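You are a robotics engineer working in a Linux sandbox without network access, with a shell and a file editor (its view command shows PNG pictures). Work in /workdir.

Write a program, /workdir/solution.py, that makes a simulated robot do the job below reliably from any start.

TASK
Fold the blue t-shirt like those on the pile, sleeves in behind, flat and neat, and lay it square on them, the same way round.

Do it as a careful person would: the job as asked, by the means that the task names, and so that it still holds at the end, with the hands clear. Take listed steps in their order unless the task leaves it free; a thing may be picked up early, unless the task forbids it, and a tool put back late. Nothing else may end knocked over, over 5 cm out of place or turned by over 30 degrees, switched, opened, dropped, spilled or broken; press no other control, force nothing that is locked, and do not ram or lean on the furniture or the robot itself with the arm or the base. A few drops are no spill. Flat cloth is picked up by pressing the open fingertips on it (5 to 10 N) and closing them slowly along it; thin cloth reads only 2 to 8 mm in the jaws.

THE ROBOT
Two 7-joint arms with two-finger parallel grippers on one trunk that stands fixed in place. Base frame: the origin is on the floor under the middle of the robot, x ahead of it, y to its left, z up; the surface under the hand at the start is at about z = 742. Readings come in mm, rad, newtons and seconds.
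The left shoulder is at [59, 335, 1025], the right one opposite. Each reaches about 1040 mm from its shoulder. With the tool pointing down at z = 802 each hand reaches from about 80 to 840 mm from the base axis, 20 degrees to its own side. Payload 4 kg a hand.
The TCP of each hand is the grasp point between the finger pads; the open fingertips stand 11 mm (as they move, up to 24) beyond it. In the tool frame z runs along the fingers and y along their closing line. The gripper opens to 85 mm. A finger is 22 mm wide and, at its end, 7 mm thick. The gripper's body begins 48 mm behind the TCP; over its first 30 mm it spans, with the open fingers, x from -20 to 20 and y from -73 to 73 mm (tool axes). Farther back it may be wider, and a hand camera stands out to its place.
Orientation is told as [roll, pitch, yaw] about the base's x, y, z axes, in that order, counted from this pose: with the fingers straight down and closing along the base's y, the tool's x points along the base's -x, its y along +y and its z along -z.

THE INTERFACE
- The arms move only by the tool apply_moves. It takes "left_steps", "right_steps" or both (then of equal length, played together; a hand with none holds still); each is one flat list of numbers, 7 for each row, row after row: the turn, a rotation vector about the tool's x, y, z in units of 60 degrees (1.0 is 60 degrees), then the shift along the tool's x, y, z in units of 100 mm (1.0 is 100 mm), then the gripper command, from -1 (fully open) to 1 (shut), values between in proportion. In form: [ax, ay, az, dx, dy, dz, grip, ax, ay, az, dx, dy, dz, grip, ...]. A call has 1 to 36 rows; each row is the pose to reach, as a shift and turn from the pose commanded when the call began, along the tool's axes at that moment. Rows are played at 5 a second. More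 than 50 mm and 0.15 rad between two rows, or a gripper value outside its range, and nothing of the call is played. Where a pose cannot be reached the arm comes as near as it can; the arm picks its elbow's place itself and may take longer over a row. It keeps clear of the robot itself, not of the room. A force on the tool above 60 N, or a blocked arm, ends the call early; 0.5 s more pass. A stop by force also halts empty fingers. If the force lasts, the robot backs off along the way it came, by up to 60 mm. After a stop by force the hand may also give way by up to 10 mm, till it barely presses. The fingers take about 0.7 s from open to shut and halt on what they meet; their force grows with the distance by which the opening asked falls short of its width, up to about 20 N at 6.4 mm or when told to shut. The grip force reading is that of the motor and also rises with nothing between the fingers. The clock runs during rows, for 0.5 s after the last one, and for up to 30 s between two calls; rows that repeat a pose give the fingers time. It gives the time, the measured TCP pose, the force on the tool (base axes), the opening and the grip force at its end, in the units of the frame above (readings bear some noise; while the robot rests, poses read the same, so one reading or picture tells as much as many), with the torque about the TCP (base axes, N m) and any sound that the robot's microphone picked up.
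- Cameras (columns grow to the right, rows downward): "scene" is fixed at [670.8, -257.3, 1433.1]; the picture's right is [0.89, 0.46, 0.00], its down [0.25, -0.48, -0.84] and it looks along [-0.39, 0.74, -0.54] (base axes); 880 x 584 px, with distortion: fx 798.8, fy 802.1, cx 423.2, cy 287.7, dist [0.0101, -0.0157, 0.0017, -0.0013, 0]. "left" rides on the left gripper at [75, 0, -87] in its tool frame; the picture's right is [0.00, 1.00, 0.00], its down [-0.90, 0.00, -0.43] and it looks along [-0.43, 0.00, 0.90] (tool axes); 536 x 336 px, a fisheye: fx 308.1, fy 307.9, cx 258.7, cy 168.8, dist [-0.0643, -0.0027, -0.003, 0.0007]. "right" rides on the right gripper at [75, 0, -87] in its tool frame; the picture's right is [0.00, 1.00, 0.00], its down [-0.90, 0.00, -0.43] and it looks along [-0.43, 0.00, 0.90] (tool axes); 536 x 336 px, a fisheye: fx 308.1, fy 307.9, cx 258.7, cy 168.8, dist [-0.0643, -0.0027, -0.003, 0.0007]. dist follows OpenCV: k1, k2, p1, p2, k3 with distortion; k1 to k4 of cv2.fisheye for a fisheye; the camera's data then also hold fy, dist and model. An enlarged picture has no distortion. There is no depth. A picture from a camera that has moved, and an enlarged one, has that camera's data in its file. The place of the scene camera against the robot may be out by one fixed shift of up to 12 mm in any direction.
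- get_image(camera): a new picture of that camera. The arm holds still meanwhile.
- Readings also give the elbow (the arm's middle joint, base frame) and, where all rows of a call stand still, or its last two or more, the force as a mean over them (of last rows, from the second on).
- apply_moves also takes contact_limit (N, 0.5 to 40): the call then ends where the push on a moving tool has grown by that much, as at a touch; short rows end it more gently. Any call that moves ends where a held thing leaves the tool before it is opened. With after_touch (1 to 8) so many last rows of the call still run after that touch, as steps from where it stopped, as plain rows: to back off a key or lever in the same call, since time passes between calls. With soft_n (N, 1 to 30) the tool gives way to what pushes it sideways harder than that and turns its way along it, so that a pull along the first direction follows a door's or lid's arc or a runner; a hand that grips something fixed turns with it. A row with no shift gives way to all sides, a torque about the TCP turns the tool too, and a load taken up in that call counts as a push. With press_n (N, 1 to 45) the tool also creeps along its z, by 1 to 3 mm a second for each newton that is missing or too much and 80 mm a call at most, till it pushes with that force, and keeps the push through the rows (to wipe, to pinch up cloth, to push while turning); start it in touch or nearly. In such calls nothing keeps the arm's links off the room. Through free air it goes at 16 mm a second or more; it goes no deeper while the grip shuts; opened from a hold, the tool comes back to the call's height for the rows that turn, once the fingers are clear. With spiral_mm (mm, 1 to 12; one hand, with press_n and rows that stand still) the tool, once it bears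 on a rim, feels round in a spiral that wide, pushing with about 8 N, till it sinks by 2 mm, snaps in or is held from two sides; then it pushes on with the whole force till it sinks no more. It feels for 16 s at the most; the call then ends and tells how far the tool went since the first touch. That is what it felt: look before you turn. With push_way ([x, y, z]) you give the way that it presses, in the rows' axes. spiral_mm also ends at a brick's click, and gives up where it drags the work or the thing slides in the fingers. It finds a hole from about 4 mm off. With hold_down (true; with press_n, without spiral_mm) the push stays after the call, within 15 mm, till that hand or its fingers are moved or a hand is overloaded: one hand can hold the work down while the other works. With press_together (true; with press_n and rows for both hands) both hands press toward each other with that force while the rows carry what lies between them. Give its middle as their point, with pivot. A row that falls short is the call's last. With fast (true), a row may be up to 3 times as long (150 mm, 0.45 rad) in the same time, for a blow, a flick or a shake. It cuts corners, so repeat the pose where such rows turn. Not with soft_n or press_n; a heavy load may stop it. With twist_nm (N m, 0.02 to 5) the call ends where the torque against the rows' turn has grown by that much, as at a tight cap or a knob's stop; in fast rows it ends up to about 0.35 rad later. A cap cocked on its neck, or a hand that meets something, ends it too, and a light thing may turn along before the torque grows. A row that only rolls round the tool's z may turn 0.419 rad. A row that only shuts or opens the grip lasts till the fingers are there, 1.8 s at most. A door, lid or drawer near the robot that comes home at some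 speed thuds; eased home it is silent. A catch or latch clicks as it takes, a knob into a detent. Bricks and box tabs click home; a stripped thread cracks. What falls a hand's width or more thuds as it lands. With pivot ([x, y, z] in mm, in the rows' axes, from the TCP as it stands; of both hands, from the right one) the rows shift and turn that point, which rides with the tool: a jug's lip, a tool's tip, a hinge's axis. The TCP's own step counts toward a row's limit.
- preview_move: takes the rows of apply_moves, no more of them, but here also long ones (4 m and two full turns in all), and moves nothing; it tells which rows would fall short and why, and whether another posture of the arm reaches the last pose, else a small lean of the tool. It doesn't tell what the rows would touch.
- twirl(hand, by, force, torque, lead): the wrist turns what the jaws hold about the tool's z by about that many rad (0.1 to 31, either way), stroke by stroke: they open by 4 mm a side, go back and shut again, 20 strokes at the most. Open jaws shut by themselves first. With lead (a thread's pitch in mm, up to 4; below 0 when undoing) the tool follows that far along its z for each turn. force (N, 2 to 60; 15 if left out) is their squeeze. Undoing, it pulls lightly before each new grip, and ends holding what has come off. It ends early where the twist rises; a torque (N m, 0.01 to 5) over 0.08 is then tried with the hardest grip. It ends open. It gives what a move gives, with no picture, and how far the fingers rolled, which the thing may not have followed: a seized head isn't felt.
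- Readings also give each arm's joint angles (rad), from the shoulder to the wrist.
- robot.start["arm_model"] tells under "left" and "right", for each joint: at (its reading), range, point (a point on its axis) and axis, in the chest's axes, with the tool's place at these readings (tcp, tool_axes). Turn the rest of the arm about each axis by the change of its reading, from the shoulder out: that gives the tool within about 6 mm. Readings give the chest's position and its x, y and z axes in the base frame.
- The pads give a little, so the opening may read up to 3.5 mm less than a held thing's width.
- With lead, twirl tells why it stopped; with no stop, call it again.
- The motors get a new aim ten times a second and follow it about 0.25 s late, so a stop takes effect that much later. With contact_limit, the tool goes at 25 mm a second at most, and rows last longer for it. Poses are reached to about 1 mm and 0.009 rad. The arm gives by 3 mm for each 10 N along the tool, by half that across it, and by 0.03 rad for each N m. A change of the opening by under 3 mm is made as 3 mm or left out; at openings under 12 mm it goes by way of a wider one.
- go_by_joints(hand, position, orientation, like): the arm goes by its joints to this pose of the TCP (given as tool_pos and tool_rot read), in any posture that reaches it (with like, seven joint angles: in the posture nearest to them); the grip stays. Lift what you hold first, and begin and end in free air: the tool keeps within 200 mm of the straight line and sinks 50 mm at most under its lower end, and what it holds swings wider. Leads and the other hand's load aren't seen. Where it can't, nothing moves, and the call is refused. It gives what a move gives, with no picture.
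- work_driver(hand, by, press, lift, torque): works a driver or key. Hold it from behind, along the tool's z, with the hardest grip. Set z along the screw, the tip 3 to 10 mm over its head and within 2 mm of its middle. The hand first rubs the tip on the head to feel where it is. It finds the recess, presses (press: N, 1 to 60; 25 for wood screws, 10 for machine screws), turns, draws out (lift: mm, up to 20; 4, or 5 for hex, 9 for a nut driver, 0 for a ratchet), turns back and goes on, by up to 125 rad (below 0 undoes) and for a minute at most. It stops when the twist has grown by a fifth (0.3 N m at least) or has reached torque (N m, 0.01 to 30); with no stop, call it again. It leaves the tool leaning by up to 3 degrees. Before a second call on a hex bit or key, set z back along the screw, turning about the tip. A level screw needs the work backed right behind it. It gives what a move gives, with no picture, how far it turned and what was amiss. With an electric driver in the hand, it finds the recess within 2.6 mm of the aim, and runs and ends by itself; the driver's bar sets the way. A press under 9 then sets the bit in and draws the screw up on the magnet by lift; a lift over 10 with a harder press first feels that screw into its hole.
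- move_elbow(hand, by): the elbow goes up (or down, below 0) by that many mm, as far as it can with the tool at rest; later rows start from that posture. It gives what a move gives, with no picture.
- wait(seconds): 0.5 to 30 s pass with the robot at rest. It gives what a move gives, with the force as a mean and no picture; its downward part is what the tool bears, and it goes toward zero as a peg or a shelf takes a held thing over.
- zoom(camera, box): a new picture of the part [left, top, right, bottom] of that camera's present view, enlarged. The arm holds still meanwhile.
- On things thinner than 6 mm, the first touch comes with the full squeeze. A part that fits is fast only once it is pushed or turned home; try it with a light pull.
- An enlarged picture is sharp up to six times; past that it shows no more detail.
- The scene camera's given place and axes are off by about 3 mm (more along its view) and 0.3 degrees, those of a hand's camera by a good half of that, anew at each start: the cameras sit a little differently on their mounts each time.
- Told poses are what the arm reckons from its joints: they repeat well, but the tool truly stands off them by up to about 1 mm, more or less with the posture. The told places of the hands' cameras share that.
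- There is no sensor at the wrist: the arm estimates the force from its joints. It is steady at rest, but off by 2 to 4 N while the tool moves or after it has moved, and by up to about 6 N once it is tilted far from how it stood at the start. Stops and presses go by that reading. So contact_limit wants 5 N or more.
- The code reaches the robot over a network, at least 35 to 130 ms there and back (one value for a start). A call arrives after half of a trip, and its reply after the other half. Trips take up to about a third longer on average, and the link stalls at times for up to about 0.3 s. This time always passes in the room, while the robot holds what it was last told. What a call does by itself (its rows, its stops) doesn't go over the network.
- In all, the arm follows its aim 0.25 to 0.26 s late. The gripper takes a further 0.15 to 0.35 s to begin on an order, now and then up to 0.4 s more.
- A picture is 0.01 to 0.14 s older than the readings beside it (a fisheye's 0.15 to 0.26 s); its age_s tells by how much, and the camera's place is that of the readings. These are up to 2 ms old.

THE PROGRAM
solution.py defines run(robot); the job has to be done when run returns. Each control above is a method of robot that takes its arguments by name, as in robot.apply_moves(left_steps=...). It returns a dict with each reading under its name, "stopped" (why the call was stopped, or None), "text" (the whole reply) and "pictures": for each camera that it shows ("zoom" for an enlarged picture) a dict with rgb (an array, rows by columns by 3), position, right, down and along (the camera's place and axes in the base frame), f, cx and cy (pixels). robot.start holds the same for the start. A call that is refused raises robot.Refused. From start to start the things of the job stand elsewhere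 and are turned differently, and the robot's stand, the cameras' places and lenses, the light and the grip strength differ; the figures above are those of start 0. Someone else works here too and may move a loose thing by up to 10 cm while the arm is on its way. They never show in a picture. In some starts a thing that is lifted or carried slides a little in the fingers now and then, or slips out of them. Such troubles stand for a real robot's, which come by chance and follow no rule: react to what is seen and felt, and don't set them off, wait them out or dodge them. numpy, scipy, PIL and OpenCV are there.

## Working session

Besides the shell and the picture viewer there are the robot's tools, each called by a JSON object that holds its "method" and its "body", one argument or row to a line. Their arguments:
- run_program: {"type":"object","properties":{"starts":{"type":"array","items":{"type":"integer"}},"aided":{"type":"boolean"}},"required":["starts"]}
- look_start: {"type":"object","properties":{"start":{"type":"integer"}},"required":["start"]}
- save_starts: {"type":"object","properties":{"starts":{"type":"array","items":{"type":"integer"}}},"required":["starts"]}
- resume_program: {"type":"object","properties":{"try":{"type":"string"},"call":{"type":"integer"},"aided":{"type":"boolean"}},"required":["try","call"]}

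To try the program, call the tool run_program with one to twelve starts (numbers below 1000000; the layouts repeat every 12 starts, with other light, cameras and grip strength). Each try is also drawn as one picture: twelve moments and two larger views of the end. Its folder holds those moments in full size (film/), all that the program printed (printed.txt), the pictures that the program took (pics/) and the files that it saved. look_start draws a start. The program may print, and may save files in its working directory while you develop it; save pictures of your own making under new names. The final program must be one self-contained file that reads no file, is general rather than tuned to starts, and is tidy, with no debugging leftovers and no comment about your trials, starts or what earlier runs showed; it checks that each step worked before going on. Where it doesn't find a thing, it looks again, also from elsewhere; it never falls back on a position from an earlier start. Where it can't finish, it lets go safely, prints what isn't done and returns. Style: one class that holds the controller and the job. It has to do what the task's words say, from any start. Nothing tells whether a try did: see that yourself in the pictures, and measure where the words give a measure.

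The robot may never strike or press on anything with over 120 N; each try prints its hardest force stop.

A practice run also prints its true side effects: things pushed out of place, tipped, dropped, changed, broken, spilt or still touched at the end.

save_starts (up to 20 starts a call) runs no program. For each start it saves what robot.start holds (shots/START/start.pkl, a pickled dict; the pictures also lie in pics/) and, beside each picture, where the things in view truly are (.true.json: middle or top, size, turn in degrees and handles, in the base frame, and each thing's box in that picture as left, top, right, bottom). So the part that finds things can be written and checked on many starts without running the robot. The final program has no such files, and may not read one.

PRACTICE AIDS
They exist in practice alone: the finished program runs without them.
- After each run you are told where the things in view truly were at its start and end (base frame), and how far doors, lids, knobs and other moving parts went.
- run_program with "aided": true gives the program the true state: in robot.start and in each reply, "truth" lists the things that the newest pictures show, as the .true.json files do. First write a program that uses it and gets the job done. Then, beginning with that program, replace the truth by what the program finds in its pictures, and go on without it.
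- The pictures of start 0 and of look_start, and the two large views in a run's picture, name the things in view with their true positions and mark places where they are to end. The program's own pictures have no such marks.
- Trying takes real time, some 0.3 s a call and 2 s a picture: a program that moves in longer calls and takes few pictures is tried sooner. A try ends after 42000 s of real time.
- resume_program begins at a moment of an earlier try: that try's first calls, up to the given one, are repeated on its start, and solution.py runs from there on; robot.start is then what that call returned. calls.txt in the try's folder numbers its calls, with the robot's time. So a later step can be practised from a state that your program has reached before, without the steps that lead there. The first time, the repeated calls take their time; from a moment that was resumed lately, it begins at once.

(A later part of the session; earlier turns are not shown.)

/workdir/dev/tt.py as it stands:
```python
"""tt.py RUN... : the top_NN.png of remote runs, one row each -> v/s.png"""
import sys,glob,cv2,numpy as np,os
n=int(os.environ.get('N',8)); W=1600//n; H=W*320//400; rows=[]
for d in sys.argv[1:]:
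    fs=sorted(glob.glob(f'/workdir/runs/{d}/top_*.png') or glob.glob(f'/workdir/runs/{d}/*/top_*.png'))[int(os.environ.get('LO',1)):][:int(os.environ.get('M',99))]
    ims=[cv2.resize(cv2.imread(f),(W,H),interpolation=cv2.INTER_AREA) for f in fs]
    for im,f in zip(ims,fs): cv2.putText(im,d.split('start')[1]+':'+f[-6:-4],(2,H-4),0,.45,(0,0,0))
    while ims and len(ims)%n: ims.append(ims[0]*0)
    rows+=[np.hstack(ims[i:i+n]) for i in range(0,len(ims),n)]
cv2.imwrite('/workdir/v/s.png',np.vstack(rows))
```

{"method": "run_program", "body": {
  "starts": [145,148,149,152,154,155],
  "aided": true
}}

```text
start 145: the program ran to its end; ended at 391 s after 193 calls; force stops 0; side effects: none; picture: runs/016_start145/film.png
truly, at the start (base frame, mm): blue t-shirt middle [438.0, -415.0, 783.0], its own corners (two of the hem, then the upper outer ends) [[312.0, -347.0, 744.0], [441.0, -396.0, 743.0], [339.0, -475.0, 745.0], [384.0, -324.0, 743.0]], the middle of its top edge [574.0, -450.0, 751.0], 13% lying open; folded blue t-shirt middle [437.0, -744.0, 771.0], turned -100.0 degrees; folded blue t-shirt middle [439.0, -751.0, 751.0], turned -103.0 degrees
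truly, at the end (base frame, mm): blue t-shirt middle [496.0, -86.0, 791.0], its own corners (two of the hem, then the upper outer ends) [[465.0, -73.0, 744.0], [433.0, -80.0, 743.0], [528.0, -182.0, 743.0], [554.0, -80.0, 743.0]], the middle of its top edge [545.0, -84.0, 798.0], 11% lying open

start 148: the program ran to its end; ended at 310 s after 158 calls; force stops 0; side effects: none; picture: runs/016_start148/film.png
truly, at the start (base frame, mm): blue t-shirt middle [495.0, -110.0, 783.0], its own corners (two of the hem, then the upper outer ends) [[354.0, -84.0, 744.0], [493.0, -91.0, 743.0], [420.0, -198.0, 745.0], [416.0, -41.0, 743.0]], the middle of its top edge [636.0, -101.0, 751.0], 13% lying open; folded blue t-shirt middle [626.0, -512.0, 771.0], turned -110.0 degrees; folded blue t-shirt middle [625.0, -511.0, 751.0], turned -113.0 degrees
truly, at the end (base frame, mm): blue t-shirt middle [604.0, 128.0, 785.0], its own corners (two of the hem, then the upper outer ends) [[568.0, 149.0, 745.0], [502.0, 171.0, 760.0], [586.0, -9.0, 746.0], [615.0, 176.0, 777.0]], the middle of its top edge [665.0, 162.0, 781.0], 16% lying open

start 149: the program ran to its end; ended at 408 s after 203 calls; force stops 0; side effects: none; picture: runs/016_start149/film.png
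truly, at the start (base frame, mm): blue t-shirt middle [557.0, 566.0, 783.0], its own corners (two of the hem, then the upper outer ends) [[427.0, 626.0, 744.0], [560.0, 585.0, 743.0], [463.0, 500.0, 745.0], [498.0, 653.0, 743.0]], the middle of its top edge [696.0, 540.0, 751.0], 13% lying open; folded blue t-shirt middle [579.0, 155.0, 771.0], turned -91.0 degrees; folded blue t-shirt middle [585.0, 146.0, 751.0], turned -93.0 degrees
truly, at the end (base frame, mm): blue t-shirt middle [546.0, 608.0, 787.0], its own corners (two of the hem, then the upper outer ends) [[475.0, 555.0, 744.0], [473.0, 533.0, 744.0], [590.0, 522.0, 744.0], [568.0, 646.0, 747.0]], the middle of its top edge [605.0, 662.0, 746.0], 13% lying open
truly, parts that move: flat brown box lid flap turns from 90 (shut) to 0 (open) degrees: 0 at the start, 0 to 0 on the way, 0 at the end

start 152: the program ran to its end; ended at 407 s after 188 calls; force stops 0; side effects: none; picture: runs/016_start152/film.png
truly, at the start (base frame, mm): blue t-shirt middle [454.0, 178.0, 783.0], its own corners (two of the hem, then the upper outer ends) [[330.0, 250.0, 744.0], [458.0, 197.0, 743.0], [353.0, 121.0, 745.0], [403.0, 270.0, 743.0]], the middle of its top edge [589.0, 139.0, 751.0], 13% lying open; folded blue t-shirt middle [462.0, -347.0, 771.0], turned -85.0 degrees
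truly, at the end (base frame, mm): blue t-shirt middle [394.0, 238.0, 747.0], its own corners (two of the hem, then the upper outer ends) [[679.0, -18.0, 754.0], [739.0, 448.0, 751.0], [196.0, 530.0, 768.0], [231.0, -91.0, 768.0]], the middle of its top edge [322.0, 261.0, 748.0], 77% lying open; folded blue t-shirt middle [462.0, -347.0, 771.0], turned -85.0 degrees; folded blue t-shirt middle [467.0, -349.0, 751.0], turned -87.0 degrees
Not done: the shirt is not folded.

start 154: the program ran to its end; ended at 323 s after 165 calls; force stops 0; side effects: none; picture: runs/016_start154/film.png
truly, at the start (base frame, mm): blue t-shirt middle [620.0, 142.0, 783.0], its own corners (two of the hem, then the upper outer ends) [[477.0, 143.0, 744.0], [614.0, 160.0, 743.0], [561.0, 43.0, 745.0], [530.0, 197.0, 743.0]], the middle of its top edge [757.0, 175.0, 752.0], 13% lying open; folded blue t-shirt middle [631.0, -270.0, 771.0], turned -91.0 degrees; folded blue t-shirt middle [637.0, -279.0, 751.0], turned -93.0 degrees
truly, at the end (base frame, mm): blue t-shirt middle [622.0, 183.0, 790.0], its own corners (two of the hem, then the upper outer ends) [[594.0, 234.0, 743.0], [562.0, 161.0, 743.0], [622.0, 117.0, 776.0], [645.0, 209.0, 743.0]], the middle of its top edge [698.0, 214.0, 748.0], 12% lying open

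start 155: the program ran to its end; ended at 398 s after 201 calls; force stops 0; side effects: none; picture: runs/016_start155/film.png
truly, at the start (base frame, mm): blue t-shirt middle [528.0, 592.0, 783.0], its own corners (two of the hem, then the upper outer ends) [[404.0, 663.0, 744.0], [532.0, 611.0, 743.0], [428.0, 534.0, 745.0], [476.0, 684.0, 743.0]], the middle of its top edge [663.0, 554.0, 751.0], 13% lying open; folded blue t-shirt middle [564.0, 156.0, 771.0], turned -83.0 degrees; folded blue t-shirt middle [568.0, 156.0, 751.0], turned -85.0 degrees
truly, at the end (base frame, mm): blue t-shirt middle [535.0, 597.0, 790.0], its own corners (two of the hem, then the upper outer ends) [[536.0, 653.0, 743.0], [500.0, 589.0, 743.0], [566.0, 545.0, 743.0], [584.0, 598.0, 752.0]], the middle of its top edge [594.0, 669.0, 764.0], 12% lying open
truly, parts that move: flat brown box lid flap turns from 90 (shut) to 0 (open) degrees: 0 at the start, 0 to 0 on the way, 0 at the end
```

```bash
cd /workdir; for s in 145 148 149 152 154 155; do echo "== $s"; cat runs/016_start$s/printed.txt | cut -c1-200; grep -E "MEASURE|inspect|TROUBLE|halved|> (halve|spread|shake|fold|push|take_off|recover)|triangle|hem |DUMP" runs/016_start$s/log.txt | sed 's/^\[[0-9]* t=\([0-9]*\)\.[0-9]\] /\1 /' | awk '/ hem /{printf "(miss %s) ", $NF; next} {print}' | sed "s/'corners'.*'top_z'/top/; s/, /,/g" | cut -c1-210; grep "pile \[" runs/016_start$s/log.txt | sed -n '2,4p;$p' | cut -d']' -f2- | paste -sd' '; done
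```

```text
== 145
(miss 24.9) 58 triangle 206.2 204.5 264.5 196.1
58 > shake_out mask {}
138 halved 17.4 -314.3 286.6 21.9 191.3 [-274.1,191.3]
(miss 14.7) 138 triangle 452.5 780.1 686.8 520.5
138 > shake_out mask {'l': [205,-492],'r': [665,18]}
(miss 14.3) 193 triangle 455.0 780.1 707.5 511.2
193 > spread mask [[672,50],[212,-488]]
(miss 1.8) 230 > halve mask [719,-97] 179.5 [-4,-237]
262 halved 1.5 -166.0 -2.1 0.8 201.6 [-166.2,168.0]
267 > push_pile [90,420,15]
289 halved 1.4 -166.3 -1.8 1.0 201.5 [-166.8,166.8]
292 > fold_onto_pile [[[489,-82],129.6],[[332,108],129.6]] 362.8
330 inspect 805.0 [0,-7] [15,5] [[-1,-3],2.5]
330 MEASURE final corners=[[166,-145,15],[146,138,1],[-167,144,9],[-166,-111,14]] own_corners=[[122,35,2],[140,-21,2],[74,53,1],[50,-48,13]] neck=[[180,-10,2]] centre=[[-6,-1,11]] top 37.0
330 > push_pile [270,410,-15]
352 inspect 805.0 [1,8] [22,18] [[3,9],4.1]
352 MEASURE final corners=[[147,154,1],[-166,151,9],[-159,-103,14],[175,-130,14]] own_corners=[[126,50,2],[144,-6,2],[76,67,1],[55,-35,13]] neck=[[185,8,2]] centre=[[-2,11,11]] top 37.0
352 DUMP home {'name': 'blue t-shirt','centre': [439,-735,792],top: 818,'own_corners': [[571,-717,783],[580,-775,783],[525,-692,782],[487,-789,794]],'lies_open': 0,'neck': [623,-768,783]}
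352 > take_off_pile
366 > recover
383 DUMP off {'name': 'blue t-shirt','centre': [496,-86,791],top: 893,'own_corners': [[465,-73,744],[433,-80,743],[528,-182,743],[554,-80,743]],'lies_open': 0,'neck': [545,-84,798]}
 pile [438, -744] -11.3 [350, 275] 782.0  pile [438, -744] -11.3 [350, 275] 778.8  pile [436, -744] -11.2 [351, 274] 778.8  pile [445, -734] -7.9 [351, 274] 778.8
== 148
(miss 24.4) 49 triangle 200.0 219.3 257.7 196.0
49 > shake_out mask {}
(miss 14.2) 122 triangle 483.8 757.6 719.0 537.1
122 > spread mask [[320,495],[798,-42]]
(miss 1.3) 155 > halve mask [831,125] 179.3 [6,-237]
181 halved 1.5 -162.3 1.1 -1.3 199.3 [-162.1,167.4]
184 > push_pile [90,290,30]
208 halved 1.5 -162.3 1.4 -1.4 200.5 [-161.9,167.6]
211 > fold_onto_pile [[[590,31],150.9],[[372,152],150.9]] 357.9
252 inspect 802.0 [-4,-12] [12,10] [[-8,4],1.7]
252 MEASURE final corners=[[156,-152,18],[150,147,13],[-173,142,12],[-180,-123,8]] own_corners=[[127,32,2],[119,-36,1],[60,43,1],[43,-61,10]] neck=[[171,3,2]] centre=[[-13,-3,10]] top 31.0
252 > push_pile [270,290,-27]
275 inspect 805.0 [3,-21] [17,-2] [[-3,-7],2.3]
275 MEASURE final corners=[[157,134,13],[-167,127,12],[-173,-137,8],[164,-164,17]] own_corners=[[134,19,2],[127,-48,1],[68,29,1],[51,-74,10]] neck=[[178,-9,2]] centre=[[-6,-16,10]] top 32.0
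275 DUMP home {'name': 'blue t-shirt','centre': [620,-501,791],top: 813,'own_corners': [[764,-511,783],[736,-573,782],[704,-481,782],[656,-574,791]],'lies_open': 0,'neck': [797,-552,783]}
275 > take_off_pile
288 > recover
303 DUMP off {'name': 'blue t-shirt','centre': [604,128,785],top: 874,'own_corners': [[568,149,745],[502,171,760],[586,-9,746],[615,176,777]],'lies_open': 0,'neck': [665,162,781]}
 pile [626, -507] -21.3 [350, 275] 782.0  pile [626, -507] -21.3 [350, 275] 778.5  pile [626, -507] -21.8 [352, 276] 778.5  pile [634, -497] -18.1 [352, 276] 778.5
== 149
(miss 21.4) 55 > push_pile [270,270,12]
(miss 24.8) 84 triangle 216.2 193.3 259.9 216.7
84 > shake_out mask {}
(miss 17.2) 176 triangle 398.8 745.2 574.5 517.4
176 > shake_out mask {'l': [668,518],'r': [668,518]}
(miss 13.5) 224 triangle 460.0 770.0 718.9 508.8
224 > spread mask [[252,882],[712,330]]
(miss 1.6) 261 > halve mask [754,461] 177.1 [-6,-240]
293 halved 1.3 -162.7 4.1 -0.8 205.0 [-162.6,176.8]
296 > fold_onto_pile [[[555,142],159.6],[[321,229],159.6]] 358.6
340 inspect 805.0 [-2,-10] [6,8] [[-13,2],0.6]
340 MEASURE final corners=[[153,-147,22],[150,125,15],[-174,142,12],[-151,-142,17]] own_corners=[[123,22,2],[112,-31,2],[32,48,1],[28,-33,15]] neck=[[171,-4,2]] centre=[[-16,-1,11]] top 40.0
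340 > push_pile [90,270,-6]
356 > push_pile [0,30,-3]
374 inspect 802.0 [5,-20] [18,-4] [[-4,-10],0.3]
374 MEASURE final corners=[[167,-159,21],[162,112,14],[-162,129,12],[-137,-155,16]] own_corners=[[137,9,2],[125,-43,2],[45,36,1],[41,-46,15]] neck=[[185,-18,2]] centre=[[-2,-13,11]] top 40.0
374 DUMP home {'name': 'blue t-shirt','centre': [566,157,792],top: 821,'own_corners': [[701,197,783],[696,144,783],[607,212,782],[613,130,796]],'lies_open': 0,'neck': [752,177,783]}
374 > take_off_pile
386 > recover
401 DUMP off {'name': 'blue t-shirt','centre': [546,608,787],top: 883,'own_corners': [[475,555,744],[473,533,744],[590,522,744],[568,646,747]],'lies_open': 0,'neck': [605,662,746]}
 pile [574, 157] -1.6 [350, 275] 782.0  pile [574, 157] -1.6 [350, 275] 779.5  pile [574, 156] -1.1 [352, 275] 779.5  pile [576, 163] 7.6 [352, 275] 779.5
== 152
Not done: the shirt is not folded.
(miss 24.4) 52 triangle 206.2 211.8 268.4 196.1
52 > shake_out mask {}
(miss 1.9) 128 > halve mask [705,221] -179.3 [6,-238]
(miss 11.5) 159 triangle 297.5 551.6 529.9 285.6
159 > shake_out mask {'l': [805,385],'r': [805,385]}
(miss 8.9) 215 triangle 427.5 650.3 568.2 506.9
215 > shake_out mask {'l': [638,210],'r': [638,210]}
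(miss 14.0) 269 triangle 373.8 765.0 623.5 459.2
269 > shake_out mask {'l': [588,342],'r': [588,342]}
321 halved 19.3 -305.3 353.9 23.7 216.2 [-243.2,214.8]
(miss 14.2) 321 triangle 448.8 782.5 648.8 546.7
321 > shake_out mask {'l': [205,-130],'r': [658,335]}
(miss 14.2) 378 triangle 425.0 777.5 652.4 510.3
378 > spread mask [[210,662],[635,168]]
 pile [462, -347] 4.7 [350, 275] 782.0  pile [462, -347] 4.7 [350, 275] 778.4  pile [462, -347] 6.1 [356, 273] 778.4  pile [462, -347] 6.1 [356, 273] 778.4
== 154
(miss 24.7) 50 triangle 178.8 216.2 212.4 206.0
50 > shake_out mask {}
(miss 13.8) 129 triangle 467.5 762.8 698.6 522.6
129 > spread mask [[345,705],[822,195]]
(miss 1.7) 161 > halve mask [849,297] 179.1 [0,-238]
191 halved 0.8 -168.9 1.2 -2.2 202.0 [-165.7,164.2]
195 > push_pile [180,140,12]
215 halved 0.9 -168.8 1.5 -2.2 200.4 [-165.9,167.2]
218 > fold_onto_pile [[[656,33],160.7],[[429,113],160.7]] 361.9
262 inspect 799.0 [-10,-7] [11,6] [[-10,-4],3.0]
262 MEASURE final corners=[[164,-146,10],[147,142,8],[-175,137,24],[-171,-133,9]] own_corners=[[129,38,2],[122,-46,3],[60,50,1],[31,-60,10]] neck=[[172,1,2]] centre=[[-14,-3,10]] top 36.0
262 > push_pile [0,150,-9]
280 inspect 802.0 [1,4] [16,17] [[-4,7],3.9]
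280 MEASURE final corners=[[170,-134,8],[152,154,8],[-170,146,24],[-164,-124,9]] own_corners=[[134,50,2],[128,-34,3],[65,61,1],[38,-50,10]] neck=[[177,13,2]] centre=[[-8,7,10]] top 36.0
280 DUMP home {'name': 'blue t-shirt','centre': [611,-251,791],top: 817,'own_corners': [[747,-191,783],[751,-275,784],[677,-188,782],[664,-302,791]],'lies_open': 0,'neck': [794,-222,783]}
280 > take_off_pile
294 > recover
310 DUMP off {'name': 'blue t-shirt','centre': [622,183,790],top: 900,'own_corners': [[594,234,743],[562,161,743],[622,117,776],[645,209,743]],'lies_open': 0,'neck': [698,214,748]}
 pile [626, -269] -0.0 [350, 275] 782.0  pile [626, -269] -0.0 [350, 275] 779.0  pile [627, -267] -1.0 [353, 273] 779.0  pile [625, -247] 7.2 [353, 273] 779.0
== 155
(miss 25.0) 49 > push_pile [270,280,6]
(miss 25.0) 79 triangle 212.5 190.6 263.5 209.9
79 > shake_out mask {}
(miss 15.1) 162 triangle 407.5 732.5 597.9 503.1
162 > shake_out mask {'l': [670,418],'r': [670,418]}
(miss 14.4) 220 triangle 443.8 802.7 718.0 499.2
220 > spread mask [[255,888],[708,330]]
(miss 2.2) 263 > halve mask [747,479] 176.9 [-6,-237]
295 halved 2.0 -171.5 12.0 0.2 198.1 [-170.9,165.9]
297 > fold_onto_pile [[[576,145],159.5],[[352,230],159.5]] 366.9
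341 inspect 802.0 [-7,-11] [6,8] [[-9,-1],1.5]
341 MEASURE final corners=[[159,-144,12],[148,147,7],[-182,136,12],[-162,-144,16]] own_corners=[[104,17,2],[114,-49,2],[37,55,1],[35,-44,10]] neck=[[170,-1,2]] centre=[[-19,-2,10]] top 37.0
341 > push_pile [90,270,-3]
361 inspect 805.0 [6,-21] [19,-6] [[3,-14],0.3]
361 MEASURE final corners=[[168,-156,11],[160,135,7],[-169,129,12],[-154,-151,16]] own_corners=[[115,6,2],[124,-59,2],[48,45,1],[44,-54,10]] neck=[[181,-14,2]] centre=[[-7,-11,10]] top 37.0
361 DUMP home {'name': 'blue t-shirt','centre': [533,141,791],top: 818,'own_corners': [[647,188,783],[672,127,783],[572,209,782],[594,112,791]],'lies_open': 0,'neck': [716,186,783]}
361 > take_off_pile
374 > recover
390 DUMP off {'name': 'blue t-shirt','centre': [535,597,790],top: 889,'own_corners': [[536,653,743],[500,589,743],[566,545,743],[584,598,752]],'lies_open': 0,'neck': [594,669,764]}
 pile [564, 152] 7.1 [350, 275] 782.0  pile [564, 152] 7.1 [350, 275] 778.3  pile [563, 153] 7.6 [354, 271] 778.3  pile [553, 145] 14.5 [354, 271] 778.3
```

```bash
cd /workdir; N=8 LO=1 python3 dev/tt.py 016_start145 016_start148 016_start149 016_start152 016_start154 016_start155
```

```text
(no output)
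```

View /workdir/v/s.png

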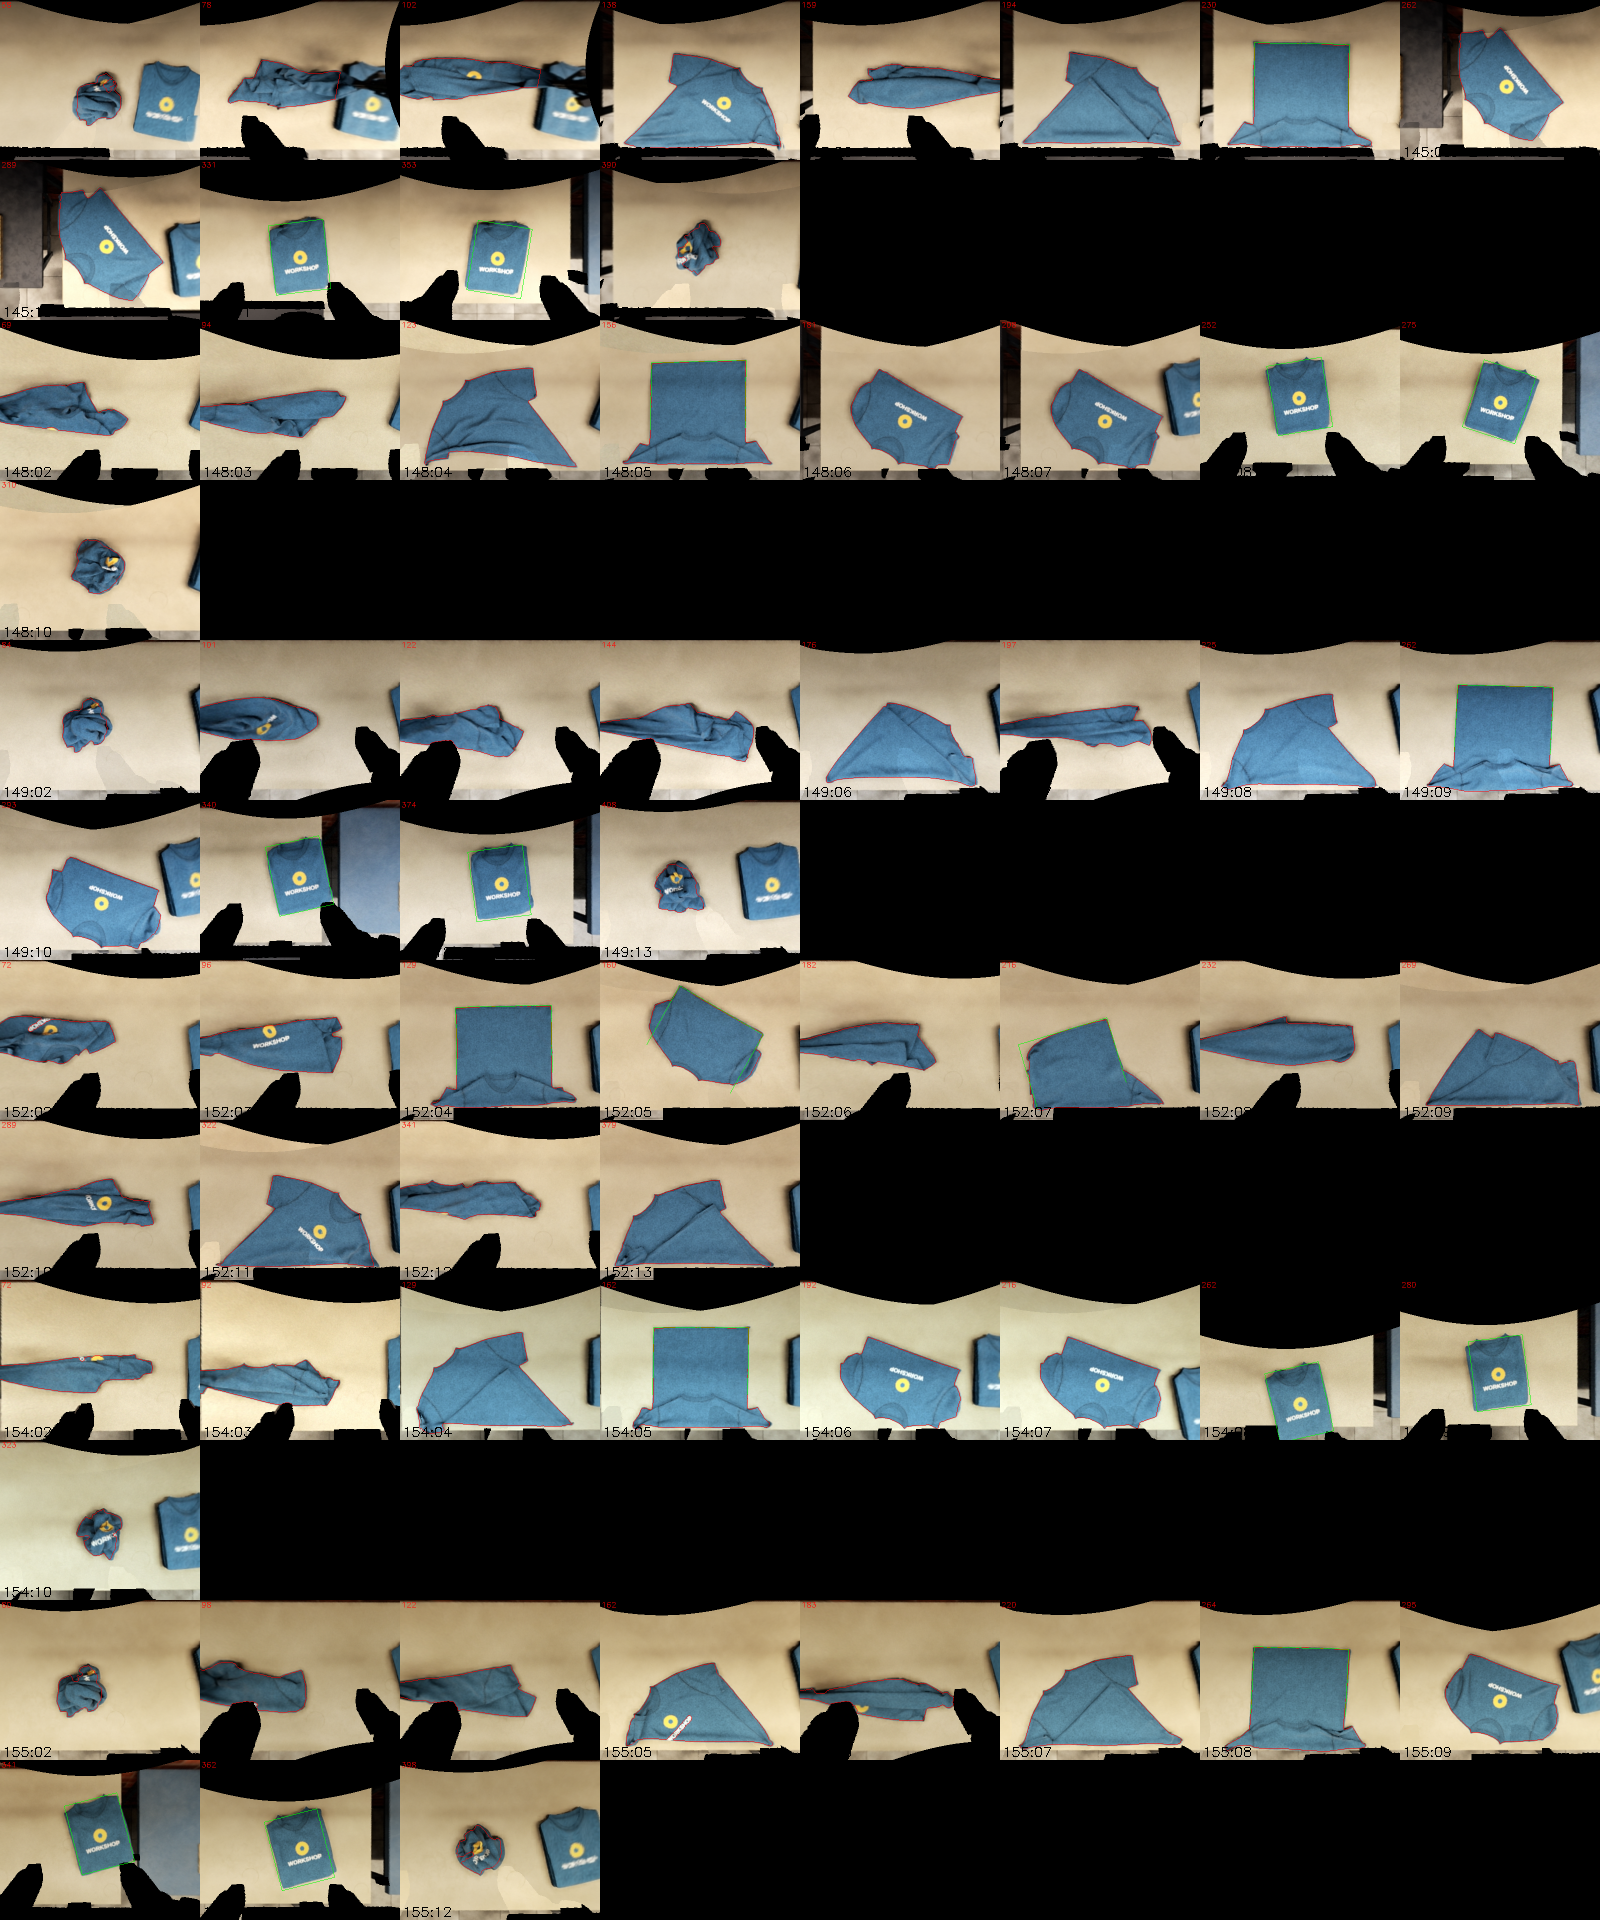

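```bash
cd /workdir; ls; cat mk rem loc; wc dev/core.py
```

```text
__pycache__
dev
loc
ls_true.py
mk
mont.py
pics
rem
runs
shots
sim
solution.py
start0
v
#!/bin/bash
cat /workdir/dev/core.py /workdir/dev/hooks.py > /workdir/dev/prog.py
#!/bin/bash
# rem "dict(...)": builds solution.py for a remote development run
/workdir/mk; sed "s/^_CFG = {}/_CFG = $1/" /workdir/dev/prog.py > /workdir/solution.py; python3 -m py_compile /workdir/solution.py; grep -n "^_CFG" /workdir/solution.py
#!/bin/bash
# loc "starts" [k=v...]: local runs on 2 cores
/workdir/mk; S=$1; shift; export OMP_NUM_THREADS=1 OPENBLAS_NUM_THREADS=1; cp /workdir/dev/prog.py /tmp/prog$$.py
echo $S | tr ' ' '\n' | xargs -P2 -I{} python3 /workdir/dev/sim.py {} prog=/tmp/prog$$.py "$@"
 1137  7379 59475 dev/core.py
```

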